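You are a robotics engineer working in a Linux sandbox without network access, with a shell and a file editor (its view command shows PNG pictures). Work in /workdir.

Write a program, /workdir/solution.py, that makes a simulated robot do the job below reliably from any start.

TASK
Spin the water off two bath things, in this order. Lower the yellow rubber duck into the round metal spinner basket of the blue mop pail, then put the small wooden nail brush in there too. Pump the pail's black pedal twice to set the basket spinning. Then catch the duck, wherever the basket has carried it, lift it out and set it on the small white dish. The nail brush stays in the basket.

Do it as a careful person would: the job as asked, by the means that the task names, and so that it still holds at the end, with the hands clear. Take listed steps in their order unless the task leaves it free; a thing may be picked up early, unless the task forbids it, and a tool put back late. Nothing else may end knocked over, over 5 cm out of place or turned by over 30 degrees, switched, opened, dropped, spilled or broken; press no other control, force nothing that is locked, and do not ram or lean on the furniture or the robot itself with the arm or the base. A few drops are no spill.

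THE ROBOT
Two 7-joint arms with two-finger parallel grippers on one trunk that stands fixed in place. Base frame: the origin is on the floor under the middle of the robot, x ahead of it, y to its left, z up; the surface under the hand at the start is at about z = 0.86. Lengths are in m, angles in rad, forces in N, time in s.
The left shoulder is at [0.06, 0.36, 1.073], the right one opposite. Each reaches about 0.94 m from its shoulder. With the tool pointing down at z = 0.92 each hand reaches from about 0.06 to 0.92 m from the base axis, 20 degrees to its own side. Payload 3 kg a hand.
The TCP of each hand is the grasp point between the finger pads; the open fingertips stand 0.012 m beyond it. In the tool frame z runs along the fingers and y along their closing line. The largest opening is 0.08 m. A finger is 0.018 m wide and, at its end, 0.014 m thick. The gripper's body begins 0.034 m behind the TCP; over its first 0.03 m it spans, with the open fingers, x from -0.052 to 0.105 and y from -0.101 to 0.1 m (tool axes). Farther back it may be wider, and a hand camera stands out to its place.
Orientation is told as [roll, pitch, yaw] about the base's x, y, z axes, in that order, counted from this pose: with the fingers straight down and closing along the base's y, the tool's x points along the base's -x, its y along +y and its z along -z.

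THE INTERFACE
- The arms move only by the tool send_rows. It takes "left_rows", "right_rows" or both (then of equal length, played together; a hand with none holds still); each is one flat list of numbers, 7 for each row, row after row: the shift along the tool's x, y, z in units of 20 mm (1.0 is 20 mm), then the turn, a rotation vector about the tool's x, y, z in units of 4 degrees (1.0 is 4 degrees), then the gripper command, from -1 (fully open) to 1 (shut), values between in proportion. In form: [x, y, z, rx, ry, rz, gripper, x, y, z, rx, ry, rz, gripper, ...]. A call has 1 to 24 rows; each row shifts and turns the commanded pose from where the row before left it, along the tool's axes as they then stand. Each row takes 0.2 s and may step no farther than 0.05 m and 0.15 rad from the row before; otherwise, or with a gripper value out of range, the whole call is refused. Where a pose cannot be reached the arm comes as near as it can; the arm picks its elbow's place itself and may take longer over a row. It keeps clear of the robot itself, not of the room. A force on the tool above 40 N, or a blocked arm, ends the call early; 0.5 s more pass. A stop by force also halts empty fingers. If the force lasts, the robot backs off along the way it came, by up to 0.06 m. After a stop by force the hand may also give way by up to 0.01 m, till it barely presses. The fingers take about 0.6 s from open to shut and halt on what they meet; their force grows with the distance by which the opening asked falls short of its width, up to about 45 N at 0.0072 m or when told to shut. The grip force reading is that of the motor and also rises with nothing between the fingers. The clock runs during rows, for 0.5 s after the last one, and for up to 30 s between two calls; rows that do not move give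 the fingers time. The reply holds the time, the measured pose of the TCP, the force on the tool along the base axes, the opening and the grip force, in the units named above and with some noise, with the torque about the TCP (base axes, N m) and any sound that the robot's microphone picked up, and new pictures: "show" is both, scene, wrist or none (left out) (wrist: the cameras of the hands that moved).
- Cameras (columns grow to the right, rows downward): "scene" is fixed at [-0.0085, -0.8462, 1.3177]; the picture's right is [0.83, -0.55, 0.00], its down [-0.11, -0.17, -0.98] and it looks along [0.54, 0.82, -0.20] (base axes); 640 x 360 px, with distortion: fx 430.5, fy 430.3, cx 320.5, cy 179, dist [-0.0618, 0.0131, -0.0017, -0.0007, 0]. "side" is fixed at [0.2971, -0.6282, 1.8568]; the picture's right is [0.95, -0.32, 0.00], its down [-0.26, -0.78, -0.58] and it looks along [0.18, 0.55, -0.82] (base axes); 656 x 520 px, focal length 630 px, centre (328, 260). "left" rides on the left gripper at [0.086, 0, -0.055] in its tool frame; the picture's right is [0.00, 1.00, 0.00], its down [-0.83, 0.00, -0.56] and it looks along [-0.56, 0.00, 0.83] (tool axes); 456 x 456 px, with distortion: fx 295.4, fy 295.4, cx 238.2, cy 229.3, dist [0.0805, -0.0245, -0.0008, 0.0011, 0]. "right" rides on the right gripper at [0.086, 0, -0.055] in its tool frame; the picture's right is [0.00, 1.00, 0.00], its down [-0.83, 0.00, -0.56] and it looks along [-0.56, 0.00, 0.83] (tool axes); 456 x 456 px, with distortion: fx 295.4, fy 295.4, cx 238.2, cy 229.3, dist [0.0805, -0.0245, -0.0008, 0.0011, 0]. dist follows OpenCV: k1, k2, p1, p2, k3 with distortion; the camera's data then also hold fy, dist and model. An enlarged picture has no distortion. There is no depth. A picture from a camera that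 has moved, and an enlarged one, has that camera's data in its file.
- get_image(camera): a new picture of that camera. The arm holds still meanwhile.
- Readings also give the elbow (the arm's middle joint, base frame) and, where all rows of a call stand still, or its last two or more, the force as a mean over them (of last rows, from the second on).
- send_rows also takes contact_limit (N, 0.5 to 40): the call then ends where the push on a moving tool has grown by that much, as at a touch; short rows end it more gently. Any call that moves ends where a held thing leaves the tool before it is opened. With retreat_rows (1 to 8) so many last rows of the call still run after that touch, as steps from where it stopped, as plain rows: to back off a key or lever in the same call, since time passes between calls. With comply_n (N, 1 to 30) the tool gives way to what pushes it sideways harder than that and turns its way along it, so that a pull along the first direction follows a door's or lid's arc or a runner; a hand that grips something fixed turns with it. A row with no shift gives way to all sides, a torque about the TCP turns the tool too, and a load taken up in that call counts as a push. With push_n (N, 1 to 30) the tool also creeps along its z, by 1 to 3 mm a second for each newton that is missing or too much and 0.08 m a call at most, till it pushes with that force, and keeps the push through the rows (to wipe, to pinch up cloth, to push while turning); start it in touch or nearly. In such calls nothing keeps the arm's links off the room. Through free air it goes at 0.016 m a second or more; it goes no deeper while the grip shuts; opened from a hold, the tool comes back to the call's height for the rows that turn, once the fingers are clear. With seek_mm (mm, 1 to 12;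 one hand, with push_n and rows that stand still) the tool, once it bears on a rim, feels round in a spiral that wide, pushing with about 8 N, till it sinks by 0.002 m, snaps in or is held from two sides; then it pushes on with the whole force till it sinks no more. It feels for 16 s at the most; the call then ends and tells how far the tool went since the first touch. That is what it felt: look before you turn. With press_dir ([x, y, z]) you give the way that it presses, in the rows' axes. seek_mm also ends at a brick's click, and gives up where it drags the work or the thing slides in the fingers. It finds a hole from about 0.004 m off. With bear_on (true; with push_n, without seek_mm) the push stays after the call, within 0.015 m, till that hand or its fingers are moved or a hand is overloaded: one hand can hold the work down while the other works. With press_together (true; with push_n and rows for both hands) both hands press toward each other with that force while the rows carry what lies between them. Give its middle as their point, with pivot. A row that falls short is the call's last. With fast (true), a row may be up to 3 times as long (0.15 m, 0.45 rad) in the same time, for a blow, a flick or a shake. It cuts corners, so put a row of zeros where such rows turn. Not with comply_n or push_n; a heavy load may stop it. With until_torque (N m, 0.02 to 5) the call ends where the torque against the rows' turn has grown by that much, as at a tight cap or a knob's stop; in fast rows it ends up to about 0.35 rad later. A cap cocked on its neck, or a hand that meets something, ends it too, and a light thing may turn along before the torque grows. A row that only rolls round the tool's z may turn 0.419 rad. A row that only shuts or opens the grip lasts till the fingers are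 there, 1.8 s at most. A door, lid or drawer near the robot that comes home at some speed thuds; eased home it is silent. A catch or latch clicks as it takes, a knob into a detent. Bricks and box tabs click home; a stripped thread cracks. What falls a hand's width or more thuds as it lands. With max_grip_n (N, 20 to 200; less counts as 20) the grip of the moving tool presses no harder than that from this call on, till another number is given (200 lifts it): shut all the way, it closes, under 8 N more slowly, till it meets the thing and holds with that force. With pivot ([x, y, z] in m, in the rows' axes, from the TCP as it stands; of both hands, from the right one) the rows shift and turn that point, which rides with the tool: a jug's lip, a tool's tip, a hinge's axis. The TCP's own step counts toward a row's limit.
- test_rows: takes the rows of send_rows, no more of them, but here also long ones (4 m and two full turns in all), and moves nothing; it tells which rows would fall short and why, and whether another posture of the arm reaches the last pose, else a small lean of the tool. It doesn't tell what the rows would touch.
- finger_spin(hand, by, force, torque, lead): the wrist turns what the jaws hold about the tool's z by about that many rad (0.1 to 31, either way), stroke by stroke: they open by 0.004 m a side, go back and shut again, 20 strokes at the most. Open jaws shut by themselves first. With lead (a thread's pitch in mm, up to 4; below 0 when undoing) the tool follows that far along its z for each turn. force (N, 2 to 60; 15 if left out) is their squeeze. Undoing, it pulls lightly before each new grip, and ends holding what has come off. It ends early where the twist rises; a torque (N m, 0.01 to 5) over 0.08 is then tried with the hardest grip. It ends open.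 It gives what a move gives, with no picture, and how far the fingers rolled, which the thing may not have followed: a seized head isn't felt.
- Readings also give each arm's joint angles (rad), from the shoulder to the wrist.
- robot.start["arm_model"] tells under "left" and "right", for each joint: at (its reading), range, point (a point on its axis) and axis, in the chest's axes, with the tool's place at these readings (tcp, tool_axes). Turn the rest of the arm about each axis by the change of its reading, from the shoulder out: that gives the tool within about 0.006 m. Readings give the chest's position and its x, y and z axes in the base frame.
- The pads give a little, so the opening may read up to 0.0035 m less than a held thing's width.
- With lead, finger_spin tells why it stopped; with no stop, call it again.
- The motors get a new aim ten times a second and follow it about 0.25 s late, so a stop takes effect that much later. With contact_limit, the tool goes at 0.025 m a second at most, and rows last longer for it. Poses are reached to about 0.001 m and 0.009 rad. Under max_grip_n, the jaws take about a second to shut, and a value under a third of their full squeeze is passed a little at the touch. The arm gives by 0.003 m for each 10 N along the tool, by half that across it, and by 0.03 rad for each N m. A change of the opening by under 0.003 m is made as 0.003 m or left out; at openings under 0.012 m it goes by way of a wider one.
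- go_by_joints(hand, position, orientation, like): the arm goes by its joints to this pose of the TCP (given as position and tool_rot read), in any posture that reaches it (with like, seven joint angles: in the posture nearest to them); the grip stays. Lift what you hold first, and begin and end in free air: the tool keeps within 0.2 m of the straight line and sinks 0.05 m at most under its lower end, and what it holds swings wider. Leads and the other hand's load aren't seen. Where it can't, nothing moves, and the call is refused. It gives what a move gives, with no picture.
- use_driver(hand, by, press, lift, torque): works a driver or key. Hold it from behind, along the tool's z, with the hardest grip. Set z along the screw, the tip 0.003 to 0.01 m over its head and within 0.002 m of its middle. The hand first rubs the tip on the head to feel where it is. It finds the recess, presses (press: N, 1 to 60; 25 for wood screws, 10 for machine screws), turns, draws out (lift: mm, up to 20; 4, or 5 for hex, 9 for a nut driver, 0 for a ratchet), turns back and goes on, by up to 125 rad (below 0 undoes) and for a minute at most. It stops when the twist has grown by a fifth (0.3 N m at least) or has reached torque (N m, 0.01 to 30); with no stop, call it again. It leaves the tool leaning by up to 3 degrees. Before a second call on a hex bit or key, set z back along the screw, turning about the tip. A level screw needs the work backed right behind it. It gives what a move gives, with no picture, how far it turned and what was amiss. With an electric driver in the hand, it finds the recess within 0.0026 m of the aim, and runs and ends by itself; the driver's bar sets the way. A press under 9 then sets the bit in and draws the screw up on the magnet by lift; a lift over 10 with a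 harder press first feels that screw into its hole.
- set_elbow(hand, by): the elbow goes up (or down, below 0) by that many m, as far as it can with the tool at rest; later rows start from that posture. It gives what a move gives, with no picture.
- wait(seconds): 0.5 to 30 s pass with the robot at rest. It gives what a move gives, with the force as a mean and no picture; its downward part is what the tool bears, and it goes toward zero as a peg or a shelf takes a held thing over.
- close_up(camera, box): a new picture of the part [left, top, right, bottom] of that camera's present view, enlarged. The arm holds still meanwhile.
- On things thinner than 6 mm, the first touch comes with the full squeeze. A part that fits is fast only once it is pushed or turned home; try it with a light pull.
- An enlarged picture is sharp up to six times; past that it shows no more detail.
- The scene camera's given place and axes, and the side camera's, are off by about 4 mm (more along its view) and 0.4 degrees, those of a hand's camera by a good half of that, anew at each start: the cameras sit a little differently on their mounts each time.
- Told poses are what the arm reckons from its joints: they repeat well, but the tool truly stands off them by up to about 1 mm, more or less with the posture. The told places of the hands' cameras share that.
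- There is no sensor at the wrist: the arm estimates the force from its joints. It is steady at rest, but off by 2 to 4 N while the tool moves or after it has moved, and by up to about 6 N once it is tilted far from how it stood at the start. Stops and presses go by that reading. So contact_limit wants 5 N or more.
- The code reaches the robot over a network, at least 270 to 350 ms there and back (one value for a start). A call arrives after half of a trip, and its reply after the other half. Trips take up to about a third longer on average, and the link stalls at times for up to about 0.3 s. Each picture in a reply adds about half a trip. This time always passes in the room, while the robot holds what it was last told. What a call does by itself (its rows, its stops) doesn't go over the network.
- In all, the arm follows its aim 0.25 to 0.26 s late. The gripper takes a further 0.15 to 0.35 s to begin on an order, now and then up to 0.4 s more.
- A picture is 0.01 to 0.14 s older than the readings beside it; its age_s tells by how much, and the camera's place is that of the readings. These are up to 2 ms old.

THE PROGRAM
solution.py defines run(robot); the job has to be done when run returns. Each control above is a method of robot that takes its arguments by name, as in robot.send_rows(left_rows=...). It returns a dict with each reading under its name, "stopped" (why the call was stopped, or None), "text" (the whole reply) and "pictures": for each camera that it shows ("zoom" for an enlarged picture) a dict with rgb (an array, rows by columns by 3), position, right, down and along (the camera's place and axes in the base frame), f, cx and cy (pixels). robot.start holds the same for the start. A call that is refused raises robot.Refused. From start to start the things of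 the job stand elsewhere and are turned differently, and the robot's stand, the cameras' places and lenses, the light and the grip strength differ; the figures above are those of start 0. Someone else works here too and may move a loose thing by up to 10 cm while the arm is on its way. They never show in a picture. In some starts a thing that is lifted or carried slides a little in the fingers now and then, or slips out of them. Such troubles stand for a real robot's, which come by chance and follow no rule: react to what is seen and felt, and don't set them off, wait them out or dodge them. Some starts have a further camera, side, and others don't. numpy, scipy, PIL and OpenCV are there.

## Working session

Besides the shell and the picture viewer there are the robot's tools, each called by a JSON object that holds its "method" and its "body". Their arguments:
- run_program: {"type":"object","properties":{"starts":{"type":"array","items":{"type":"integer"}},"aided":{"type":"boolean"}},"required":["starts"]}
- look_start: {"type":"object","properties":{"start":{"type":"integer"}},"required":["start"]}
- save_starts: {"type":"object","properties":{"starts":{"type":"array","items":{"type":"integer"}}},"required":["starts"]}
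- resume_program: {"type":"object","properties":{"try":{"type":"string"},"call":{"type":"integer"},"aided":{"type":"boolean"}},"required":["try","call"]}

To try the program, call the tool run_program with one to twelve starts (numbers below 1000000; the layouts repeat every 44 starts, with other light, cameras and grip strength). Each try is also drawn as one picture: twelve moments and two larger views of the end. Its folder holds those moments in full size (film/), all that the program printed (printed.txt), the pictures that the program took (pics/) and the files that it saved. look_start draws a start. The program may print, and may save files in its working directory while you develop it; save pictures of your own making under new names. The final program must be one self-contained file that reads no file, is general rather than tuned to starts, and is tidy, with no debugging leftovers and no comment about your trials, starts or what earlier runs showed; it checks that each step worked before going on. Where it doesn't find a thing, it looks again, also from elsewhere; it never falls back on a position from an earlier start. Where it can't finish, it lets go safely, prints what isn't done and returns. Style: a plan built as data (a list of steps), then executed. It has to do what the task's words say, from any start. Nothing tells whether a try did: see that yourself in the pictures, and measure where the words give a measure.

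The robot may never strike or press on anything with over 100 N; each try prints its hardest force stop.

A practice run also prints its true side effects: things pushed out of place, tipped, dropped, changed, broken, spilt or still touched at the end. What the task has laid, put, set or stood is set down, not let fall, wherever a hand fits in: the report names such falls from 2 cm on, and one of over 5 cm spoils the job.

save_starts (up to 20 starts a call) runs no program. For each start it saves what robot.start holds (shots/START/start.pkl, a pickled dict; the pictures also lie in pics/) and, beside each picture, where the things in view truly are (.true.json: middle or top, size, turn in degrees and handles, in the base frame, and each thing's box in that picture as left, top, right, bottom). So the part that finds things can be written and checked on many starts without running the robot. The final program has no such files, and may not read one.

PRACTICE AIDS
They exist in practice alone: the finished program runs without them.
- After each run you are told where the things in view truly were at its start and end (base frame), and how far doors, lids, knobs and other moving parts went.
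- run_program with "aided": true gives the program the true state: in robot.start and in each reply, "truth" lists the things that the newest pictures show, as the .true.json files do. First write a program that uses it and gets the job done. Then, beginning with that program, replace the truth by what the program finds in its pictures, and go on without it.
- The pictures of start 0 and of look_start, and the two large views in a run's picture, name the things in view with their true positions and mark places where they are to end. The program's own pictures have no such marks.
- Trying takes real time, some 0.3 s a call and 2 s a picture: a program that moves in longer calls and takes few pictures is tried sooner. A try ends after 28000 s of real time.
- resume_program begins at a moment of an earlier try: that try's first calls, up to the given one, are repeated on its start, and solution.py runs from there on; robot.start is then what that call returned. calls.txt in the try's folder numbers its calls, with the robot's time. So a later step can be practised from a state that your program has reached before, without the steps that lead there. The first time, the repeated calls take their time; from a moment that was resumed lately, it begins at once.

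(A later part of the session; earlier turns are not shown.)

```bash
cd /workdir && cat src/g_job.py
```

```text
# --------------------------------------------------------------------------------- job

class Job:
    """The robot at work: its checks and actions."""

    GRIP_FORCE = {"duck": 20, "brush": 25}
    HOVER = 0.07

    def __init__(self, robot):
        self.arms = [Arm(robot, side) for side in ("left", "right")]
        self.scene = Scene()
        self.planner = Planner(self.scene, self.arms)
        self.arm = None             # the arm at work; the other one is parked
        self.load = None            # the name of what it holds
        self.held = None            # the pose of that in the tool's frame
        self.onward = None          # the arm for which that is set aside on the counter, if any
        self.strokes = 0
        self.before_spin = None     # where the things lay in the pail
        self.outlooks = []          # target and tool pose of each look
        self.fresh = []             # target and view of each look since things last changed
        self.start_views = [arm.view(overview=True) for arm in self.arms]
        for view in self.start_views:
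            self.scene.counter.carve(view)
        self.start_views += [Camera().view(picture, overview=True)
                             for name, picture in robot.start["pictures"].items() if name in ("scene", "side")]

    # Moving.

    def use(self, arm):
        for other in self.arms:
            if other is not arm:
                other.park()
        self.arm = arm

    def follow_load(self):
        """Keeps the scene up to date with what the hand holds, and notices when that is lost."""
        if self.load:
            self.scene.poses[self.load] = self.arm.pose @ self.held
            if not self.arm.holding:
                raise Setback(f"the {self.load} slipped out of the fingers")

    def lower(self, pose, height, force=8, slack=0.006, **options):
        """Feels its way down to a height above the pose; a touch before that is a setback, but for some slack."""
        self.fresh = []
        start = origin(self.arm.pose)[2] - origin(pose)[2]
        way = self.planner.column(self.arm, pose, max(start, height), height)
        self.arm.follow(way, rest=1, contact_limit=force, **options)
        self.follow_load()
        if origin(self.arm.pose)[2] - origin(pose)[2] > height + slack:
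            self.planner.mishaps.append(pose)
            raise Setback("the hand met something on its way down")

    def rise(self):
        if origin(self.arm.pose)[2] < TRAVEL_HEIGHT - 0.015:
            self.arm.move(self.planner.ascent(self.arm, self.arm.pose))
            self.follow_load()

    def recover(self):
        """After a setback: lets go unless a thing is safely held, and takes the hand up."""
        self.fresh = []
        if self.arm is None:
            return
        if self.load and not self.arm.holding:
            self.scene.poses[self.load] = self.arm.pose @ self.held
            self.load = None
        if not self.load and 0.01 < self.arm.width and self.arm.opening == 0:
            self.arm.set_fingers(0.07)
        self.rise()

    # Looking.

    def look(self, target, arm=None):
        """Takes a view of the target from a new direction, if a hand gets near it."""
        arms = [arm] if arm else [self.arm] if self.load else sorted(self.arms, key=lambda each: each is not self.arm)
        choice = self.planner.outlook(target, arms, [pose for aim, pose in self.outlooks[-3:] if apart(aim, target) < 0.1])
        if choice.cost == np.inf:
            return
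        self.use(choice.arm)
        self.outlooks.append((target, choice.tool))
        self.arm.opening = 0.0 if self.load else WIDE_OPEN
        self.arm.follow(self.arm.route(self.arm.pose, choice.tool), rest=2, show="wrist")
        self.follow_load()
        view = self.arm.view(overview=target[2] < BASKET_FLOOR)
        if target[2] < BASKET_FLOOR:
            self.scene.counter.carve(view)
        self.fresh.append((target, view))

    def sights(self, target, count):
        """At least so many fresh views of the target, or none."""
        for _ in range(count + 1):
            views = [view for aim, view in self.fresh if length(aim - target) < 0.09][-3:]
            if len(views) >= count:
                return views
            self.look(target)
        return []

    def aim(self, name, point):
        """What to look at for a thing that may be at the point: all of the basket, if it is in there."""
        if name == "pail" or (name in GRIPS and self.scene.in_pail(point)):
            return (point if name == "pail" else self.scene.spot("pail")) * FLAT + UP * BASKET_FLOOR
        return point * FLAT + UP * (COUNTER + 0.02)

    def places_for(self, name):
        """Where to look for a thing, the likeliest place first."""
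        centre = self.scene.spot("pail") if self.known("pail") else 0.4 * AHEAD
        if self.known(name):
            near = self.scene.spot(name)
        else:
            guess = self.scene.search(name, self.start_views, centre, 0.9)
            near = SHAPES[name].centre(guess.pose) if guess.likely else centre
        places = sorted(self.scene.counter.lookouts(centre), key=lambda place: apart(place, near))
        return [near, near] + ([centre] if name in GRIPS else []) + places

    def stays(self, name, views):
        """Whether the views show a thing where it was last seen."""
        fit = self.scene.track(name, views)
        return fit.likely and apart(origin(fit.pose), origin(self.scene.poses[name])) < 0.01

    def find(self, name):
        """Looks for a thing until views from two sides agree on it; gives those views."""
        for place in self.places_for(name):
            views = self.sights(self.aim(name, place), 1)
            if name in GRIPS and self.scene.in_pail(place):
                views = self.find("pail")
            guess = self.scene.search(name, views, place, 0.25) if views else Fit()
            if guess.likely:
                spot = SHAPES[name].centre(guess.pose)
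                views = self.sights(self.aim(name, spot), 2)
                fit = self.scene.examine(SHAPES[name], views, spot)
                # Reflections in the basket blur the outlines of what lies there.
                if fit.sure or (fit.score > 0.18 and name in GRIPS and self.scene.in_pail(spot)):
                    self.scene.note(name, fit.pose)
                    return views
            self.fresh = []
        raise Failure(f"the {name} was not found")

    def get_ready(self, arm):
        """Takes an arm into use; its camera has to have compared a few views of the counter."""
        self.use(arm)
        places = self.scene.counter.lookouts(self.scene.spot("pail"))
        target = min(places[~self.scene.in_pail(places)], key=lambda place: abs(apart(place, arm.shoulder) - 0.55))
        for _ in range(3):
            if len(arm.camera.matches) < 3:
                self.look(target, arm)

    # Carrying things.

    def approach(self, name, pose, heights):
        """Goes down toward a pose; at each height a look has to show the thing in its place."""
        self.arm.travel(self.planner.overhead(pose))
        self.arm.raise_elbow()
        for height in heights:
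            self.lower(pose, height, show="wrist")
            if not self.stays(name, [self.arm.view()]):
                raise Setback(f"the {name} is no longer where it was")

    def see_load(self, view):
        fit = self.scene.track_in_hand(self.load, self.arm.pose, view)
        if fit.likely:
            self.held = np.linalg.inv(self.arm.pose) @ fit.pose
            self.follow_load()

    def pick(self, name, grip):
        self.get_ready(grip.arm)
        self.arm.opening = grip.opening
        if self.scene.in_pail(self.scene.spot(name)):
            # Down there the hand's own shadow leaves too little to see.
            self.approach(name, grip.tool, [self.HOVER])
            self.lower(grip.tool, 0.0)
        else:
            self.approach(name, grip.tool, [self.HOVER, 0.0])
        self.arm.set_fingers(0.0, max_grip_n=self.GRIP_FORCE[name])
        if not self.arm.holding or self.arm.width > 0.056:
            raise Setback(f"the fingers didn't close well on the {name}")
        self.load, self.held = name, np.linalg.inv(grip.tool) @ grip.thing
        self.arm.move([self.planner.above(grip.tool, 0.025)], speed=0.025, rest=1, show="wrist")
        self.follow_load()
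        self.see_load(self.arm.view())

    def choose_setting(self, place):
        opening = min(self.arm.width + 0.016, WIDE_OPEN)
        grip = Choice(0.0, self.arm, self.arm.pose, thing=self.arm.pose @ self.held)
        for onward in (self.onward, self.arm):
            setting = self.planner.setting(grip, self.load, opening, place, onward)
            if setting.arm:
                self.onward = onward
                return setting
        raise Setback(f"no safe way to set the {self.load} down was found")

    def check_place(self, place, view):
        if not self.onward and not self.stays(place, [view]):
            self.recover()
            self.find(place)
            raise Setback(f"the {place} was not where it was expected")

    def haul(self, goal, show="none"):
        *first_legs, last_leg = self.planner.haul(self.arm, goal, self.load, self.held)
        for leg in first_legs:
            self.arm.move(leg)
            self.follow_load()
        self.arm.move(last_leg, rest=1, show=show)
        self.follow_load()

    def set_down(self, place):
        self.haul(self.choose_setting(place).tool, show="wrist")
        view = self.arm.view()
        self.see_load(view)
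        self.check_place(place, view)
        setting = self.choose_setting(place)
        self.haul(setting.tool)
        self.arm.raise_elbow()
        self.lower(setting.tool, 0.02, show="wrist")
        if place == "dish":
            self.check_place(place, self.arm.view())
        self.lower(setting.tool, -0.001, force=5, slack=0.012)
        self.arm.set_fingers(setting.opening)
        if self.onward:
            self.planner.relays.append((self.load, place))
        self.load = None
        self.arm.move([self.planner.above(self.arm.pose, 0.04)], speed=0.05)
        self.rise()

    def carry(self, name, place):
        if not self.load:
            grip, self.onward = self.planner.next_move(name, place)
            self.pick(name, grip)
        self.set_down(place)

    def lies(self, name, place):
        """Whether the thing is seen to lie in the pail's basket, or on the dish."""
        if self.load:
            return False
        views = self.find(name)
        if place == "pail":
            return self.scene.in_pail(self.scene.spot(name))
        # A dish that the thing hides is taken to be where it was seen just before.
        fit = self.scene.search(place, views, self.scene.spot(name), 0.13)
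        if fit.sure:
            self.scene.note(place, fit.pose)
        return apart(self.scene.spot(name), self.scene.spot(place)) < 0.022

    # Pumping.

    def find_pedal(self):
        """Looks round the pail for its pedal, then at the pedal itself."""
        views = self.find("pail")
        for side in np.cross(UP, self.scene.counter.inward) * [[-1], [1]]:
            guess = self.scene.search_pedal(views + self.start_views)
            target = PEDAL.centre(guess.pose) if guess.likely else self.scene.spot("pail") + 0.22 * side + 0.1 * UP
            views = self.sights(target, 2)
            fit = self.scene.search_pedal(views)
            if fit.sure:
                self.find("pail")
                self.scene.note("pedal", fit.pose)
                return
        raise Setback("the pedal was not found")

    def contents(self):
        """Points of the duck and the brush, as they are now seen to lie in the pail."""
        for name in GRIPS:
            self.find(name)
        points = [placed(self.scene.poses["duck"], DUCK.body[:, :3]), self.scene.spot("brush")]
        return np.vstack(points) - self.scene.spot("pail")

    def pump(self, count):
        if self.before_spin is None:
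            self.before_spin = self.contents()
        self.find_pedal()
        press = self.planner.pedal_press()
        self.get_ready(press.arm)
        self.arm.opening = 0.0
        self.approach("pedal", press.tool, [self.HOVER])
        self.lower(press.tool, 0.01)

        def arc(*shares):
            return [pedal_tools(self.scene.poses["pedal"], press.tool, share * PEDAL_TRAVEL) for share in shares]

        while self.strokes < count:
            self.arm.follow(arc(0.0, 0.3, 0.6, 0.85, 1.06), speed=0.2)
            if origin(self.arm.pose)[2] > origin(arc(0.9)[0])[2] and not self.arm.reply["stopped"]:
                self.arm.follow(arc(1.0))
            pressed = origin(self.arm.pose)[2] < origin(arc(0.8)[0])[2]
            self.strokes += pressed
            self.arm.move(arc(0.6, 0.3, 0.0, -0.25), speed=0.2)
            if not pressed:
                raise Setback("the pedal didn't go all the way down")
        self.rise()

    def await_rest(self):
        """Watches until two pictures in a row show the duck in one place; tells if it moved."""
        self.look(self.aim("pail", self.scene.spot("pail")))
        before = 0
        for count in range(30):
            self.arm.move([], rest=5, show="wrist")
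            now = cv2.blur(np.nan_to_num(self.arm.view().maps["yellow"]), (7, 7))
            if abs(now - before).sum() < 0.12 * now.sum():
                self.fresh = []
                return count > 1
            before = now
        raise Failure("the basket didn't come to rest")

    def spun(self, count):
        """Whether all strokes are made and the basket has carried its load round and stopped."""
        if self.strokes < count:
            return False
        seen_turning = self.await_rest()
        if apart(self.contents(), self.before_spin).max() > 0.004 or seen_turning:
            return True
        self.strokes = 0
        raise Setback("the strokes didn't turn the basket")

    # Beginning and end.

    def known(self, *names):
        return all(name in self.scene.poses for name in names)

    def survey(self, *names):
        self.find_pedal()
        for name in names:
            if not self.known(name):
                self.find(name)

    def hands_clear(self):
        return self.arm is None

    def withdraw(self):
        self.use(None)

    def give_up(self):
        """Sets down what is held, on the counter if it can, and takes the hands away."""
        self.recover()
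        if self.load:
            self.onward = self.arm
            self.set_down("pail")
        self.withdraw()


@dataclass
class Step:
    """A part of the job: the action is repeated until the check holds."""
    what: str
    check: Callable
    action: Callable
    arguments: tuple = ()


PLAN = [
    Step("find the things", Job.known, Job.survey, ("pail", "pedal", "dish", "brush")),
    Step("lower the duck into the basket", Job.lies, Job.carry, ("duck", "pail")),
    Step("put the brush into the basket", Job.lies, Job.carry, ("brush", "pail")),
    Step("pump the pedal twice and let the basket spin", Job.spun, Job.pump, (2,)),
    Step("set the duck on the dish", Job.lies, Job.carry, ("duck", "dish")),
    Step("leave the brush in the basket", Job.lies, Job.carry, ("brush", "pail")),
    Step("take the hands away", Job.hands_clear, Job.withdraw),
]
ATTEMPTS = 12


def perform(job, step):
    troubled = False
    for _ in range(ATTEMPTS):
        try:
            if troubled:
                job.recover()
            troubled = False
            if step.check(job, *step.arguments):
                return
            step.action(job, *step.arguments)
        except Setback as setback:
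            print(f"{step.what}: {setback}; trying again")
            troubled = True
    raise Failure("too many attempts went wrong")


def run(robot):
    job = Job(robot)
    for index, step in enumerate(PLAN):
        try:
            perform(job, step)
            print(f"done: {step.what}")
        except (Failure, robot.Refused) as failure:
            print(f"stopped: {failure}")
            for left in PLAN[index:-1]:
                print(f"not done: {left.what}")
            try:
                job.give_up()
            except (Setback, Failure, robot.Refused) as trouble:
                print(f"not done: {PLAN[-1].what} ({trouble})")
            return
```

```bash
cd /workdir && cat src/f_planner.py
```

```text
# ---------------------------------------------------------------------------- planning

HEADINGS = around(24)
PITCHES = np.arange(-4, 7) * 0.15
ROLLS = np.arange(-3, 4) * 0.15
# The duck's berth is this far from the middle of the basket, facing past it by this angle:
# the spin then leaves its head in reach, and its beak is out of the brush's way.
BERTH, BERTH_ANGLE = 0.049, 0.55
LEANS = tool_pose(0.0, *np.meshgrid(PITCHES, ROLLS, indexing="ij"))


@dataclass
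class Choice:
    """A pose for a hand, with its cost; thing is where the thing in that hand then is."""
    cost: float = np.inf
    arm: Arm = None
    tool: np.ndarray = None
    opening: float = WIDE_OPEN
    thing: np.ndarray = None

    @property
    def held(self):
        return np.linalg.inv(self.tool) @ self.thing


def batches(costs):
    """Indices of the finite costs, a few hundred at a time, the lowest first."""
    order = np.argsort(costs)[:np.isfinite(costs).sum()]
    return [order[first:first + 400] for first in range(0, len(order), 400)]


def cheapest(costs, extra, bound=np.inf):
    """Index and sum of the least cost plus extra cost under the bound; extra is asked as needed."""
    best = None
    for batch in batches(costs):
        batch = batch[costs[batch] < bound]
        if not len(batch):
            break
        totals = costs[batch] + extra(batch, bound - costs[batch])
        if totals.min() < bound:
            best, bound = batch[totals.argmin()], totals.min()
    return best, bound


def duck_grips(pose):
    """Tool poses, openings, costs and the duck's poses once gripped: by head or, lying, body."""
    heading, pitch, roll, depth, aside, play = combinations(
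        bearing(axis(pose, 0)) + HEADINGS, PITCHES, ROLLS, [0.004, 0.007, 0.01],
        [-0.007, -0.004, 0, 0.004, 0.007], [0.028, 0.014])
    tools = tool_pose(heading, pitch, roll)
    head, body = placed(pose, np.array([DUCK_HEAD, [-0.014, 0, 0.021]]))
    closing, approach = axis(tools, 1) @ pose[:3, :3], axis(tools, 2) @ pose[:3, :3]
    beak = 0.006 * ramp(abs(closing[:, 0]), 0.4, 0.75)
    offsets = np.c_[aside, np.sign(closing[:, 0]) * beak / 2, -depth]
    by_head = (abs(closing[:, 2]) < 0.32 + 0.14 * closing[:, 1] ** 2) & (approach[:, 2] < -0.8)
    by_body = (abs(closing[:, 2]) > 0.95) & (abs(pitch) < 0.35) & (roll == 0) & (aside == 0)
    grips = np.where(by_head[:, None, None], moved_to(tools, head) @ shift(offsets),
                     moved_to(tools, body + UP * (0.017 + depth[:, None])))
    costs = only(by_head | by_body) + by_body + 0.5 * closing[:, 0] ** 4 + 2 * abs(roll)
    costs += np.interp(depth, [0.004, 0.007, 0.01], [0, 0.5, 4]) + 60 * (0.028 - play)
    costs += np.interp(abs(aside), [0, 0.004, 0.007], [0, 1, 6])
    return grips, 0.0435 + beak + play, costs, np.broadcast_to(pose, grips.shape)


def brush_grips(pose):
    """The same for the brush: across its wood; jaws that come askew turn it most of the way."""
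    yaw = bearing(axis(pose, 0))
    heading, pitch, roll, along = combinations(
        yaw + HEADINGS, PITCHES[abs(PITCHES) < 0.5], ROLLS[abs(ROLLS) < 0.35],
        [-0.032, -0.025, -0.013, 0, 0.013, 0.025, 0.032])
    skew = wrap(2 * (heading - yaw)) / 2
    height = 0.006 if pose[2, 2] < -0.5 else 0.016
    points = origin(pose) + np.outer(along, axis(pose, 0)) + height * UP
    widths = (0.036 + 0.018 * abs(np.sin(skew))) / np.cos(np.minimum(abs(skew), 1))
    openings = np.minimum(widths + 0.022 + 0.02 * abs(roll), WIDE_OPEN)
    tools = moved_to(tool_pose(heading, pitch, roll), points)
    swing = turn(axis(tools, 0), roll) @ turn(UP, skew - np.clip(0.4 * skew, -0.27, 0.27))
    costs = only(abs(skew) < 0.8) + 1.5 * abs(skew) + 6 * abs(roll) + 0.5 * (abs(along) > 0.03)
    return tools, openings, costs, shift(points) @ swing @ shift(-points) @ pose


GRIPS = {"duck": duck_grips, "brush": brush_grips}
FLOORS = {"pail": BASKET_FLOOR, "dish": DISH_FLOOR}


def hanging(shape, held, floor):
    """For each pitch of the hand: its pose as low as it can take a held thing, and a cost."""
    things = LEANS @ held
    rolls, heights = np.array(shape.rests).T
    tilts = np.arccos(np.clip(things[..., 2, 1:3] @ [np.sin(rolls), np.cos(rolls)], -1, 1))
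    rest, tilt = tilts.argmin(axis=-1), tilts.min(axis=-1)
    levels = floor - (things[..., 2, :3] @ shape.hull.T).min(axis=-1) - things[..., 2, 3]
    if floor == BASKET_FLOOR:
        palm = (LEANS[..., 2, :3] @ PALM[:, :3].T - PALM[:, 3]).min(axis=-1)
        levels = np.maximum(levels, BASKET_RIM + 0.003 - palm)
    resting = floor + heights + shape.middle[2] * np.cos(rolls)
    fall = levels + shape.centre(things)[..., 2] - resting[rest]
    costs = only((tilt < shape.tilt) & (fall < 0.04)) + 40 * fall + 5 * ramp(fall, 0.016, 0.04)
    if shape is DUCK:
        costs += 3 * tilt + (rest > 0) * (20 if floor == DISH_FLOOR else 2)
    best = np.arange(len(PITCHES)), (costs + abs(ROLLS)).argmin(axis=1)
    return shift(np.outer(levels[best], UP)) @ LEANS[best], costs[best]


def pedal_tools(pedal, tools, angle):
    """The tools moved so that the shut fingertips are on the tread, that far down."""
    tread = pedal @ shift(PEDAL_PIVOT) @ turn(LEFT, angle - PEDAL_SLOPE) @ shift(PEDAL_TREAD)
    edge = 0.012 * abs(dot(axis(tools, 1), axis(tread, 2)))[..., None] * axis(tread, 2)
    return moved_to(tools, origin(tread) + edge - 0.012 * axis(tools, 2))


class Planner:
    """Chooses poses for the hands."""

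    def __init__(self, scene, arms):
        self.scene, self.arms = scene, arms
        self.mishaps = []   # tool poses that were aimed for when the hand met something
        self.relays = []    # thing and place, for each time that a thing was set aside on its way

    def above(self, poses, height):
        """The poses raised along their way of approach, which slants away from the pail's wall."""
        spokes = (origin(poses) - self.scene.spot("pail")) * FLAT
        slant = np.interp(length(spokes), [0.05, 0.11, 0.14, 0.3, 0.4], [-2.5, -1, 0.7, 0.3, 0])
        return shift((UP + spokes * slant[..., None]) * np.asarray(height)[..., None]) @ poses

    def overhead(self, pose):
        return self.above(pose, TRAVEL_HEIGHT - origin(pose)[2])

    def column(self, arm, pose, first, last):
        """Poses along the way of approach to a pose, from one height above it to another."""
        heights = np.linspace(first, last, int(abs(first - last) / 0.035) + 2)
        return arm.eased(self.above(pose, heights[1:]))

    def ascent(self, arm, pose):
        return self.column(arm, pose, 0, TRAVEL_HEIGHT - origin(pose)[2])

    def tightness(self, centres, radii, name):
        """A cost for balls that come close to anything but the named thing; infinite where they touch."""
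        def cost(gaps, least, ample, leeway=0.0):
            """The leeway is a last resort; the hand then has to feel whether it fits."""
            gap = (gaps - radii).min(axis=1)
            return only(gap > least - leeway) + 10 * (gap < least) + (np.maximum(ample - gap, 0) / ample) ** 2

        spoke, height = apart(centres, self.scene.spot("pail")), centres[..., 2]
        share = ramp(height, COUNTER, PAIL_RIM - 0.0035)
        wall = np.hypot(spoke - np.interp(share, [0, 1], [PAIL_FOOT, PAIL_RADIUS]) + 0.0035,
                        np.maximum(height - PAIL_RIM + 0.0035, 0)) - 0.0035
        inside, over = BASKET_RADIUS - spoke, height - BASKET_RIM
        basket = np.where(spoke < PAIL_FOOT, np.hypot(np.maximum(inside, 0), np.maximum(over, 0)), 1.0)
        total = 3 * cost(wall, 0.002, 0.02, 0.003) + cost(basket, 0.001, 0.008, 0.004)
        total += 3 * cost(self.scene.counter.room(centres), 0.004, 0.03)
        # Thin things can escape the map, and the back of the counter is where things stand.
        far_back = ramp(self.scene.counter.depth(centres) + radii, 0.3, 0.38)
        total += 2 * (far_back * (height - radii < PAIL_RIM)).max(axis=1)
        for other in self.scene.poses.keys() - {"pail", "dish", name}:
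            body = SHAPES[other].body
            gaps = cdist(placed(self.scene.poses[other], body[:, :3]), centres.reshape(-1, 3)) - body[:, 3:]
            total += 2 * cost(gaps.min(axis=0).reshape(height.shape), -0.005, 0.015)
        return total

    def crowding(self, arm, tools, openings, name=None, held=None, limits=np.inf):
        """The tightness for the arm and its load on the way down to these poses, up to the limits."""
        costs, openings = np.zeros(len(tools)), np.broadcast_to(openings, len(tools))
        for height in (0, 0.02, 0.04, 0.06, 0.1, 0.15):
            some = costs < limits
            if not some.any():
                break
            poses = arm.eased(self.above(tools[some], height))
            centres, radii = arm.bulk(poses, openings[some])
            lowest = (centres[..., 2] - radii).min(axis=1) - COUNTER
            total = self.tightness(centres, radii, name) + only(lowest > 0.008) + ramp(lowest, 0.02, 0)
            if held is not None:
                body = SHAPES[name].body
                total += self.tightness(placed(poses @ held, body[:, :3]), body[:, 3], name)
            costs[some] = np.maximum(costs[some], total)
        for pose in self.mishaps:
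            costs += 3 * ramp(length(origin(tools) - origin(pose)), 0.06, 0.02) * ramp(dot(axis(tools, 0), axis(pose, 0)), 0.6, 1)
        return costs

    def low_way(self, arm, start, other, name, held, limit):
        """A way close over the counter to where a load best changes height, if there is room.

        That is beside the pail, far from the edge and other things, and turned for the other pose.
        """
        counter, spots = self.scene.counter, self.scene.counter.free_spots()
        spots = np.vstack([spots[apart(spots, origin(start)) < 0.3], origin(start)]) * FLAT
        ends = np.vstack([arm.swung(pose, spots + UP * origin(start)[2]) for pose in (start, other)])
        spots = np.tile(spots + UP * (COUNTER + 0.03), (2, 1))
        costs = ramp(counter.depth(spots), 0.17, 0.04) + 0.7 * ramp(counter.room(spots), 0.17, 0.04)
        costs += 2 * apart(spots, self.scene.spot("pail")) + 0.3 * apart(spots, origin(start))
        costs += 2 * ramp(abs(arm.twist(ends) - arm.twist(other)), 0.8, 5) + 0.2 * arm.strain(ends)
        costs += only(self.crowding(arm, ends, arm.width, name, held, limit) < limit)
        for index in np.argsort(costs)[:min(np.isfinite(costs).sum(), 20)]:
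            way = arm.route(start, ends[index])
            if self.crowding(arm, way, arm.width, name, held).max() < limit:
                return [start, *way]
        return []

    def haul(self, arm, goal, name, held):
        """The legs of a way that brings a load to above the goal, high only to pass the pail."""
        def on_counter(pose):
            return origin(pose)[2] < BASKET_FLOOR + 0.02 and not self.scene.in_pail(origin(pose))

        low_goal, outset, finish = self.above(goal, LOW_CARRY), [], []
        if on_counter(arm.pose):
            start = self.above(arm.pose, COUNTER + LOW_CARRY - placed(arm.pose @ held, SHAPES[name].hull)[:, 2].min())
            limit = 0.4 + min(self.crowding(arm, start[None], arm.width, name, held)[0], 1.1)
            direct = [start, *arm.route(start, low_goal)]
            if on_counter(goal) and self.crowding(arm, np.array(direct), arm.width, name, held).max() < limit:
                return [direct]
            outset = self.low_way(arm, start, goal, name, held, limit)
        up = self.ascent(arm, outset[-1] if outset else arm.pose)
        if on_counter(goal):
            finish = self.low_way(arm, low_goal, up[-1], name, held, 0.4)[::-1]
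        down = [*self.ascent(arm, finish[0])[::-1], finish[0]] if finish else [self.overhead(goal)]
        aloft = [*up, up[-1], *arm.route(up[-1], down[0]), *arm.eased(np.array(down))]
        return [leg for leg in (outset, aloft, finish[1:]) if leg]

    def outlook(self, target, arms, earlier):
        """From where to look at the target: steeply, unhindered, and otherwise than the earlier poses."""
        heading, slant = combinations(HEADINGS, [0.12, 0.27, 0.42, 0.6, 0.8])
        tools = tool_pose(heading, CAMERA_SLANT - 0.2 - slant)
        eyes = placed(tools, CAMERA_PLACE[None])[:, 0]
        back = np.tan(slant) * (TRAVEL_HEIGHT + eyes[:, 2] - target[2])
        tools = moved_to(tools, (target - eyes - back[:, None] * axis(turn(UP, heading), 0)) * FLAT + UP * TRAVEL_HEIGHT)
        eyes += origin(tools)
        depth = self.scene.counter.depth
        costs = 1.5 * abs(slant - 0.27) + only((depth(origin(tools) - 0.25 * axis(tools, 2)) < 0.29) & (depth(eyes) < 0.4))
        costs += 3 * self.scene.behind_pail(eyes[:, None], target + ring(0.06, 0.0, 12)).mean(axis=1)
        for pose in earlier:
            costs += ramp(abs(wrap(heading - bearing(-axis(pose, 0)))), 1.6, 0)
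        choices = []
        for rank, arm in enumerate(arms):
            totals = costs + 0.2 * arm.strain(tools) + 0.12 * abs(arm.twist(tools) - arm.twist(arm.pose)) + 1.3 * rank
            choices.append(Choice(totals.min(), arm, tools[totals.argmin()]))
        return min(choices, key=lambda choice: choice.cost)

    def spots(self, name, source, onward):
        """Where a thing from the source can wait on the counter for an arm, each place with a cost."""
        counter, pail = self.scene.counter, self.scene.spot("pail")
        spots, along = counter.free_spots(), np.cross(UP, counter.inward)
        spots = spots[apart(spots, onward.shoulder) < 0.85]
        for other in self.scene.poses.keys() - {name}:
            spots = spots[apart(spots, self.scene.spot(other)) > SHAPES[other].radius + 0.06]
        across_pail = ((spots - pail) @ along) * ((source - pail) @ along) < 0
        costs = 2 * ramp(apart(spots, onward.shoulder), 0.7, 0.9) + apart(spots, source)
        costs += 2 * ramp(apart(spots, pail), 0.29, 0.19)
        costs += 2 * ramp(apart(spots, self.scene.spot("pedal")), 0.2, 0.12)
        costs += ramp(counter.depth(spots), 0.13, 0.05)
        costs += ramp(counter.room(spots + 0.1 * UP), 0.15, 0.05)
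        return spots, costs + 1.5 * (across_pail & ~self.scene.in_pail(source))

    @cached_property
    def hindrance(self):
        """For twelve places of the duck in the basket, what it adds to the cost for the brush."""
        middle = shift(self.scene.spot("pail") * FLAT + UP * BASKET_FLOOR)
        pitch, along = combinations([-0.3, 0.3], [-0.025, 0.025])
        tools = middle @ moved_to(tool_pose(0.0, pitch), np.outer(along, AHEAD) + 0.016 * UP)
        grips = [Choice(0.0, arm, tool, thing=middle) for arm in self.arms for tool in tools]
        costs = np.full(12, 8.0)
        berths = middle @ turn(UP, around(12)) @ shift(BERTH * AHEAD) @ turn(UP, np.pi + BERTH_ANGLE)
        for index, duck in enumerate(berths):
            with self.scene.supposing("duck", duck):
                for grip in grips:
                    setting = self.setting(grip, "brush", 0.054, "pail", bound=costs[index])
                    costs[index] = min(costs[index], setting.cost)
        return costs - costs.min()

    def setting(self, grip, name, opening, place, onward=None, bound=np.inf):
        """How a gripped thing is best set in its place, or on the counter for an onward arm."""
        arm, held = grip.arm, grip.held
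        shape, goal = SHAPES[name], self.scene.spot(place)
        floor = COUNTER if onward else FLOORS[place]
        hands, pitch_costs = hanging(shape, held, floor)
        if onward:
            spots, spot_costs = self.spots(name, origin(grip.thing), onward)
        elif place == "pail":
            along, across = combinations(np.arange(-4, 8) * 0.0085, np.arange(-2, 3) * 0.011)
            spots, spot_costs = np.c_[along, across, 0 * along], 0 * along
        else:
            spots, spot_costs = goal[None], np.zeros(1)
        heading, pitch, spot = combinations(HEADINGS, np.flatnonzero(pitch_costs < bound), np.arange(len(spots)))
        if not len(heading):
            return Choice()
        tools = turn(UP, heading) @ hands[pitch]
        if floor == BASKET_FLOOR:
            tools = shift(goal * FLAT + placed(turn(UP, heading), spots[spot][:, None])[:, 0]) @ tools
        else:
            tools = shift((spots[spot] - shape.centre(tools @ held)) * FLAT) @ tools
        things = tools @ held
        centres = shape.centre(things)
        costs = pitch_costs[pitch] + spot_costs[spot] + arm.strain(tools)
        costs += 0.1 * abs(arm.twist(tools) - arm.twist(grip.tool))
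        if floor == BASKET_FLOOR and shape is DUCK:
            askew = abs(wrap(bearing(goal - centres) - bearing(axis(things, 0)))) - BERTH_ANGLE
            costs += 200 * abs(apart(centres, goal) - BERTH) + 2.5 * abs(askew) + 6 * ramp(askew, 0.15, 0.7)
            costs += np.interp(bearing(centres - goal), around(12), self.hindrance, period=2 * np.pi)
        elif onward and shape is BRUSH:
            costs += 1 - abs(dot(axis(things, 0), unit((centres - onward.shoulder) * FLAT)))
        best, cost = cheapest(costs, lambda some, limits: self.crowding(arm, tools[some], opening, name, held, limits), bound)
        return Choice() if best is None else Choice(cost, arm, tools[best], opening, things[best])

    def grips(self, name):
        """Safe grips on a thing as it lies; awkward ones only if there are too few others."""
        shape, pail = SHAPES[name], self.scene.spot("pail")
        tools, openings, costs, things = GRIPS[name](self.scene.poses[name])
        if not self.scene.in_pail(self.scene.spot(name)):
            swung = apart(placed(things, shape.body[:, :3]), pail) - shape.body[:, 3]
            costs = costs + 2 * ramp(swung.min(axis=1), PAIL_FOOT + 0.006, PAIL_FOOT - 0.01)
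        for arm in self.arms:
            totals, good = costs + arm.strain(tools), 0
            for batch in batches(totals):
                crowding = self.crowding(arm, tools[batch], openings[batch], name)
                for index, total in zip(batch, totals[batch] + crowding):
                    if total < np.inf:
                        yield Choice(total, arm, tools[index], openings[index], things[index])
                good += np.sum(crowding < 1.5)
                if good > 300:
                    break

    def transfer(self, name, place, onward=None, bound=np.inf):
        """The grip and the setting that together cost least, and that cost."""
        floor = COUNTER if onward else FLOORS[place]
        ranked = [(grip.cost + hanging(SHAPES[name], grip.held, floor)[1].min(), grip) for grip in self.grips(name)]
        best, tried, budget = (bound, None, None), set(), 60
        for least, grip in sorted(ranked, key=lambda entry: entry[0]):
            if least + 0.5 >= best[0] or budget <= 0:
                break
            hold = (grip.arm.side, *np.round(grip.held, 3).flat)
            if hold not in tried:
                tried.add(hold)
                setting = self.setting(grip, name, 0.054, place, onward, best[0] - grip.cost - 0.1)
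                if setting.arm:
                    best = (grip.cost + setting.cost, grip, setting)
                budget -= 2 if best[1] else 0.2
        return best

    def next_move(self, name, place):
        """A grip for taking a thing to its place, and the onward arm if it is first set aside."""
        least, grip, _ = self.transfer(name, place)
        move, bother = (grip, None), 1.5 + 5 * self.relays.count((name, place))
        for onward in sorted(self.arms, key=lambda arm: apart(arm.shoulder, self.scene.spot(place))):
            if least < bother + 2:
                break
            first, grip, setting = self.transfer(name, place, onward, bound=least - bother - 1)
            if grip:
                with self.scene.supposing(name, SHAPES[name].settled(setting.thing, COUNTER)):
                    second, second_grip, _ = self.transfer(name, place, bound=least - bother - first)
                if second_grip or not move[0]:
                    least, move = first + bother + second, (grip, onward)
        if not move[0]:
            raise Setback(f"no safe grip on the {name} was found")
        return move

    def pedal_press(self):
        """The arm and the hand's turn for pressing the pedal, with the fingertips on its tread."""
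        pedal = self.scene.poses["pedal"]
        askew, pitch, roll = combinations(np.arange(-3, 4) * 0.3, [-0.45, -0.3, -0.15], ROLLS[1:-1])
        tools = tool_pose(bearing(-axis(pedal, 0)) + askew, pitch, roll)
        top, bottom = (pedal_tools(pedal, tools, angle) for angle in (0.0, PEDAL_TRAVEL))
        choices = []
        for arm in self.arms:
            costs = 4 * abs(pitch + 0.3) + askew ** 2 + 3 * abs(roll)
            for poses in (top, bottom):
                costs += arm.strain(poses) + self.crowding(arm, poses, 0.0, "pedal")
            choices.append(Choice(costs.min(), arm, top[costs.argmin()], 0.0))
        best = min(choices, key=lambda choice: choice.cost)
        if best.cost == np.inf:
            raise Setback("no safe way to the pedal was found")
        return best
```

```bash
cd /workdir && cat src/b_shapes.py src/e_arm.py; ls runs/028_start3 runs/028_start3/*/ | head -80
```

```text
# ------------------------------------------------------------------------------ shapes

def silhouette(points, eye):
    """The corners of a convex part's outline, and the outward normal of each of its edges."""
    ahead = unit(points.mean(axis=0) - eye)
    right = unit(np.cross(ahead, [0.1, 0.9, 0.4]))
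    local = (points - eye) @ np.c_[right, np.cross(ahead, right), ahead]
    flat = 1000 * local[:, :2] / np.maximum(local[:, 2:], 0.005)
    corners = points[cv2.convexHull(flat.astype(np.float32), returnPoints=False)[:, 0]]
    return corners, unit(np.cross(np.roll(corners, -1, axis=0) - corners, corners - eye))


def in_silhouette(normals, eye, points, margin=0.0):
    """Which points the eye sees within a silhouette, widened by the margin."""
    return np.all((points - eye) @ normals.T < margin, axis=-1)


@dataclass(frozen=True, eq=False)
class Shape:
    """What a thing looks like, in its own frame."""
    patches: dict          # for each colour, the convex parts that have it
    core: tuple            # height and inner and outer radius of a ring of the first colour
    radius: float          # of the room that it takes on the counter
    rests: tuple = ((0.0, 0.0),)   # roll and height of the frame for each way it can lie
    yaws: int = 1          # how many turns about the vertical a search has to try
    step: float = 0.004    # spacing of outline points and of searched places
    middle: tuple = (0.0, 0.0, 0.0)  # its centre of mass
    body: np.ndarray = None        # balls that stand for it when room is reckoned
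    hull: np.ndarray = None        # points of which the lowest one meets the floor first
    tilt: float = 0.0              # how aslant it may be set down
    slack: tuple = (0.01, 0.01, 1e-4, 1e-3, 1e-3, 0.2)   # how far a fit may shift and turn it
    weight: float = 1.0            # on the score of a fit; less where other things look alike

    @property
    def parts(self):
        return [part for parts in self.patches.values() for part in parts]

    def centre(self, poses):
        return placed(poses, np.array([self.middle]))[..., 0, :]

    def resting(self, roll, height, yaw, centre, floor):
        """The pose in which it lies on a floor, with its centre of mass over the given one."""
        pose = shift(UP * (floor + height)) @ turn(UP, yaw) @ turn(AHEAD, roll)
        return shift((centre - self.centre(pose)) * FLAT) @ pose

    def settled(self, pose, floor):
        """How it comes to lie when it is let go in this pose."""
        rest = max(self.rests, key=lambda rest: pose[2, 1:3] @ [np.sin(rest[0]), np.cos(rest[0])])
        return self.resting(*rest, bearing(axis(pose, 0)), self.centre(pose), floor)

    def outline(self, pose, eye):
        """For each colour, points along its visible outline and their outward normals."""
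        for colour, parts in self.patches.items():
            hulls = [silhouette(placed(pose, part), eye) for part in parts]
            points, normals = [], []
            for corners, outward in hulls:
                edges = np.roll(corners, -1, axis=0) - corners
                spans = length(np.cross(edges, unit(corners - eye)))
                marks = np.arange(0, spans.sum() - 1e-6, self.step)
                edge = np.searchsorted(np.cumsum(spans), marks, side="right")
                share = (marks - np.cumsum(spans)[edge]) / spans[edge] + 1
                points.append(corners[edge] + share[:, None] * edges[edge])
                normals.append(outward[edge])
            points, normals = np.vstack(points), np.vstack(normals)
            inner = np.any([in_silhouette(outward, eye, points, -2e-4)
                            for _, outward in hulls], axis=0)
            yield colour, points[~inner], normals[~inner]

    def hides(self, pose, eye, points):
        within = [in_silhouette(silhouette(placed(pose, part), eye)[1], eye, points, 0.003)
                  for part in self.parts]
        return np.any(within, axis=0) & (length(points - eye) > length(origin(pose) - eye) - 0.02)


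DUCK_HEAD = np.array([0.0162, 0.0, 0.0534])
DUCK_BEAK = blob([0.0369, 0, 0.0508], [0.0067, 0.0143, 0.0045])
DUCK_BODY = np.maximum(blob([-0.0046, 0, 0.0199], [0.0354, 0.035, 0.0228]), [-1, -1, 0])
DUCK = Shape(
    patches={"yellow": [blob(DUCK_HEAD, 0.0217), DUCK_BEAK, DUCK_BODY,
                        blob([-0.0228, 0, 0.0202], [0.0237, 0.03, 0.0164], pitch=0.68)],
             "orange": [DUCK_BEAK]},
    core=(0.03, 0.0, 0.02), radius=0.046, yaws=24, middle=(0.0, 0.0, 0.03), hull=DUCK_BODY, tilt=0.25,
    rests=((0.0, 0.0), (np.pi / 2, 0.034), (-np.pi / 2, 0.034)),
    body=np.vstack([np.r_[DUCK_HEAD, 0.022], balls([0.036, -0.007, 0.051], [0.036, 0.007, 0.051], 0.008, 2),
                    np.c_[ring(0.014, 0.021, 6) - 0.005 * AHEAD, np.full(6, 0.021)],
                    balls([-0.026, -0.01, 0.02], [-0.026, 0.01, 0.02], 0.017, 2)]))
BRUSH = Shape(
    patches={"wood": [blob([0, 0, 0.0065], [0.0124, 0.0124, 0.0051], box=[0.035, 0.0056, 0.0065])]},
    core=(0.024, 0.0, 0.014), radius=0.05, yaws=24, hull=blob([0, 0, 0], 0.002, box=[0.044, 0.014, 0.015]), tilt=0.55,
    rests=((0.0, 0.017), (np.pi / 2, 0.018), (np.pi, 0.017)),
    body=np.vstack([balls([-0.031, 0, 0], [0.031, 0, 0], 0.018, 7),
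                    np.c_[(*combinations([-0.04, 0.04], [-0.01, 0.01], [-0.01, 0.01]), np.full(8, 0.008))]]))
DISH = Shape(
    patches={"white": [np.vstack([ring(0.052, 0.012, 60), ring(0.035, 0.0, 30)])]},
    core=(0.008, 0.0, 0.04), radius=0.052, weight=0.72)
PAIL = Shape(
    patches={"blue": [np.vstack([ring(PAIL_RADIUS, PAIL_RIM - COUNTER, 90), ring(PAIL_FOOT, 0.0, 90)])],
             "metal": [ring(0.1045, BASKET_RIM + 0.002 - COUNTER, 90)]},
    core=(PAIL_RIM - COUNTER, 0.125, PAIL_RADIUS), radius=0.15, step=0.008,
    slack=(0.01, 0.01, 0.004, 1e-3, 1e-3, 1e-3))
PEDAL = Shape(
    patches={"black": [placed(shift(PEDAL_PIVOT) @ turn(LEFT, -PEDAL_SLOPE),
                              blob([0.055, 0, 0.002], 0.003, box=[0.052, 0.031, 0.002]))]},
    core=None, radius=0.065, middle=(0.215, 0.0, 0.095), slack=(0.003, 0.003, 1e-4, 1e-3, 1e-3, 0.2),
    body=np.vstack([balls([0.14, 0, height], [0.245, 0, height], 0.042, 4) for height in (0.03, 0.08)]))
SHAPES = {"pail": PAIL, "duck": DUCK, "brush": BRUSH, "dish": DISH, "pedal": PEDAL}


@dataclass
class Fit:
    """A pose for a shape, and how well its outline then agrees with the pictures."""
    score: float = 0.0
    pose: np.ndarray = None

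    @property
    def likely(self):
        return self.score > 0.12

    @property
    def sure(self):
        return self.score > 0.26


def best_of(fits):
    return max(fits, key=lambda fit: fit.score, default=Fit())


# -------------------------------------------------------------------------------- arms

FINGER = np.vstack([[0, 0.007, 0.004, 0.009], [0, 0.009, -0.009, 0.011], [0, 0.013, -0.023, 0.013],
                    *(balls([x, 0.019, -0.01], [x, 0.026, -0.029], 0.005, 3) for x in (-0.01, 0.01))])
PALM = np.vstack([balls([x, -0.093, -0.042], [x, 0.093, -0.042], 0.008, 11) for x in (-0.01, 0.01)])
HAND = np.vstack([PALM,
                  *(balls([x, -0.088, -0.06], [x, 0.088, -0.06], 0.013, 7) for x in (-0.016, 0.016)),
                  balls([0, -0.072, -0.09], [0, 0.072, -0.09], 0.028, 5),
                  balls([0.05, 0, -0.075], [0.09, 0, -0.065], 0.022, 3),
                  balls([-0.037, -0.012, -0.062], [-0.037, 0.012, -0.062], 0.018, 2),
                  balls([0, 0, -0.135], [0, 0, -0.25], 0.05, 3)])
# Balls along the forearm: distance back from the wrist, offset toward the other arm, radius.
FOREARM = np.array([[0, 0, 0.068], [0, 0.07, 0.078], [0.07, 0.085, 0.073], [0.14, 0.07, 0.08],
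                    [0.2, 0.02, 0.095], [0.28, 0, 0.1], [0.36, 0, 0.105]])


class Arm:
    """One arm: what it can reach, the room it takes, and its moves."""

    UPPER, FORE, ELBOW_OFFSET = 0.3266, 0.3928, np.radians(12.1)
    MAX_SPAN, MIN_RADIUS, MAX_TWIST = 0.705, 0.26, 2.62

    def __init__(self, robot, side):
        self.robot, self.side = robot, side
        self.sign = 1 if side == "left" else -1
        start = robot.start
        self.shoulder = start["chest position"] + np.dot(start["arm_model"][side]["point"][1], start["chest axes"])
        self.camera = Camera()
        self.read(start)
        self.opening = WIDE_OPEN

    def wrist(self, poses):
        """Where the wrist joint is, and the direction from it to the tool's axis."""
        along = axis(poses, 2)
        hub = origin(poses) - 0.207 * along
        outward = unit(hub - self.shoulder - along * dot(hub - self.shoulder, along)[..., None])
        return hub - 0.088 * outward, outward

    def span(self, poses):
        return length(self.wrist(poses)[0] - self.shoulder)

    def twist(self, poses):
        """How far the last joint stands from the middle of its range."""
        outward, facing = self.wrist(poses)[1], -axis(poses, 0)
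        angle = np.arctan2(dot(facing, np.cross(outward, axis(poses, 2))), dot(facing, outward))
        return wrap(angle + self.sign * np.pi / 4)

    def strain(self, poses):
        """A cost for awkward poses; infinite for those out of reach."""
        span, twist = self.span(poses), abs(self.twist(poses))
        outward = unit((origin(poses) - self.shoulder) * FLAT)
        lean = axis(poses, 2) * FLAT
        other_lean = lean - outward * np.maximum(dot(lean, outward), 0)[..., None]
        cost = 0.6 * ramp(span, 0.67, self.MAX_SPAN) + 2 * ramp(span, 0.36, 0.25) + 0.05 * twist
        cost += length(lean) + 2 * dot(other_lean, other_lean)
        swing = self.sign * bearing(outward)
        return cost + only((span > 0.25) & (span < self.MAX_SPAN) & (twist < self.MAX_TWIST) & (length(other_lean) < 0.6)
                           & (apart(origin(poses), self.shoulder) > self.MIN_RADIUS) & (swing > -1.2) & (swing < 1.7))

    def eased(self, poses):
        """The poses, with the fingers swung outward where the arm would else be too short."""
        hinge = np.cross(unit((origin(poses) - self.shoulder) * FLAT), UP)
        for _ in range(3):
            lean = np.clip((self.span(poses) - self.MAX_SPAN) / 0.2, 0, 0.4)
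            poses = moved_to(turn(hinge, lean) @ poses, origin(poses))
        return poses

    def bulk(self, poses, openings):
        """Centres and radii of balls that cover the fingers, the hand and the forearm."""
        fingers = [placed(poses, FINGER[:, :3] * [1, side, 1]) + (side * axis(poses, 1) * openings[..., None] / 2)[..., None, :]
                   for side in (-1, 1)]
        wrist = self.wrist(poses)[0][..., None, :]
        span, chord = length(wrist - self.shoulder)[..., None], unit(wrist - self.shoulder)
        bend = np.arccos(np.clip((span ** 2 + self.FORE ** 2 - self.UPPER ** 2) / (2 * span * self.FORE), -1, 1))
        across = unit(np.cross(chord, UP))
        back = np.cross(across, chord) * np.sin(bend + self.ELBOW_OFFSET) - chord * np.cos(bend + self.ELBOW_OFFSET)
        forearm = wrist + back * FOREARM[:, :1] + self.sign * across * FOREARM[:, 1:2]
        return (np.concatenate(fingers + [placed(poses, HAND[:, :3]), forearm], axis=-2),
                np.r_[FINGER[:, 3], FINGER[:, 3], HAND[:, 3], FOREARM[:, 2]])

    def read(self, reply):
        self.reply = reply
        self.pose = shift(np.array(reply[self.side + "_position"]))
        self.pose[:3, :3] = Rotation.from_euler("xyz", reply[self.side + "_tool_rot"]).as_matrix() @ np.diag([-1, 1, -1])
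        self.width = reply[self.side + "_grip_width"]

    @property
    def holding(self):
        return self.opening == 0 and self.width > 0.025 and self.reply[self.side + "_grip_force"] > 6

    def view(self, overview=False):
        """The hand camera's picture from the last reply."""
        picture = self.reply.get("pictures", {}).get(self.side) or self.robot.get_image(camera=self.side)["pictures"][self.side]
        return self.camera.view(picture, self.width, overview)

    def follow(self, poses, speed=0.22, rest=0, **options):
        """Plays rows through the poses, then rests for some rows; tells whether the tool got there."""
        grip, rows, waypoints = 1 - 2 * self.opening / WIDE_OPEN, [], []
        here = self.pose
        for there in poses:
            spin = Rotation.from_matrix(here[:3, :3].T @ there[:3, :3]).as_rotvec()
            step = origin(there) - origin(here)
            count = int(max(length(step) / (0.2 * speed), length(spin) / 0.14) + 0.999) or 1
            for _ in range(count):
                rows.append([*(step @ here[:3, :3] / count / 0.02), *(spin / count / np.radians(4)), grip])
                here = shift(step / count) @ here @ turn(spin / count)
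                waypoints.append(here)
        rows += [[0] * 6 + [grip]] * rest
        waypoints += [here] * rest
        for first in range(0, len(rows), 24):
            last = min(first + 24, len(rows))
            call = {key: value for key, value in options.items() if key != "show" or last == len(rows)}
            call[self.side + "_rows"] = [float(number) for row in rows[first:last] for number in row]
            self.read(self.robot.send_rows(**call))
            if self.reply["stopped"] or length(origin(self.pose) - origin(waypoints[last - 1])) > 0.025:
                return False
        return True

    def move(self, poses, **options):
        if not self.follow(poses, **options):
            raise Setback(self.reply["stopped"] or f"the {self.side} arm fell short")

    def set_fingers(self, opening, **options):
        self.opening = opening
        self.move([], rest=7 if opening == 0 else 5, **options)

    def swung(self, pose, positions):
        """The pose taken to other positions, with the last joint left as it is."""
        angles = bearing(positions - self.shoulder) - bearing(origin(pose) - self.shoulder)
        return moved_to(turn(UP, angles) @ pose, positions)

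    def route(self, start, goal):
        """Poses from the start to the goal that keep the last joint within its range."""
        def split(pose):
            hinge = np.cross(axis(pose, 2), UP)
            lean = unit(hinge) * np.arccos(np.clip(-pose[2, 2], -1, 1))
            heading = bearing(-axis(turn(-lean) @ pose, 0))
            twist = wrap(heading - bearing(origin(pose) - self.shoulder) + self.sign * np.pi / 4)
            return np.r_[origin(pose), lean, twist - self.sign * np.pi / 4]

        first, last = split(start), split(self.eased(goal))
        count = int(max(length((last - first)[:3]) / 0.04, length((last - first)[3:]) / 0.12)) + 1
        mix = np.linspace(first, last, count + 1)[1:]
        spokes = (mix[:, :3] - self.shoulder) * FLAT
        positions = mix[:, :3] + unit(spokes) * np.maximum(self.MIN_RADIUS - length(spokes), 0)[:, None]
        return self.eased(shift(positions) @ turn(mix[:, 3:6]) @ tool_pose(bearing(spokes) + mix[:, 6]))

    def travel(self, goal):
        self.move(self.route(self.pose, goal), rest=2)

    def raise_elbow(self):
        """Gives the arm the posture that its room is reckoned for."""
        self.read(self.robot.set_elbow(hand=self.side, by=0.3))

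    def park(self):
        outward = self.sign * np.pi / 4
        goal = moved_to(tool_pose(outward), (self.shoulder + 0.36 * axis(turn(UP, outward), 0)) * FLAT + UP * (TRAVEL_HEIGHT + 0.06))
        if length(origin(goal) - origin(self.pose)) > 0.01:
            self.travel(goal)


runs/028_start3:
calls.txt
film
film.png
log.txt
pics
printed.txt
solution.py

runs/028_start3/film/:
00_0s.png
01_23s.png
02_57s.png
03_87s.png
04_120s.png
05_153s.png
06_184s.png
07_236s.png
08_280s.png
09_334s.png
10_416s.png
11_472s.png

runs/028_start3/pics/:
000_left.json
000_left.png
000_right.json
000_right.png
000_scene.json
000_scene.png
000_side.json
000_side.png
002_left.json
002_left.png
004_left.json
004_left.png
008_right.json
008_right.png
010_right.json
010_right.png
011_right.json
011_right.png
015_left.json
015_left.png
016_left.json
016_left.png
018_left.json
018_left.png
019_left.json
019_left.png
021_left.json
021_left.png
025_left.json
025_left.png
028_left.json
028_left.png
032_left.json
032_left.png
037_left.json
037_left.png
039_left.json
039_left.png
042_left.json
042_left.png
046_left.json
046_left.png
050_left.json
050_left.png
051_left.json
051_left.png
053_left.json
053_left.png
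057_left.json
057_left.png
059_left.json
059_left.png
061_left.json
061_left.png
066_left.json
066_left.png
```

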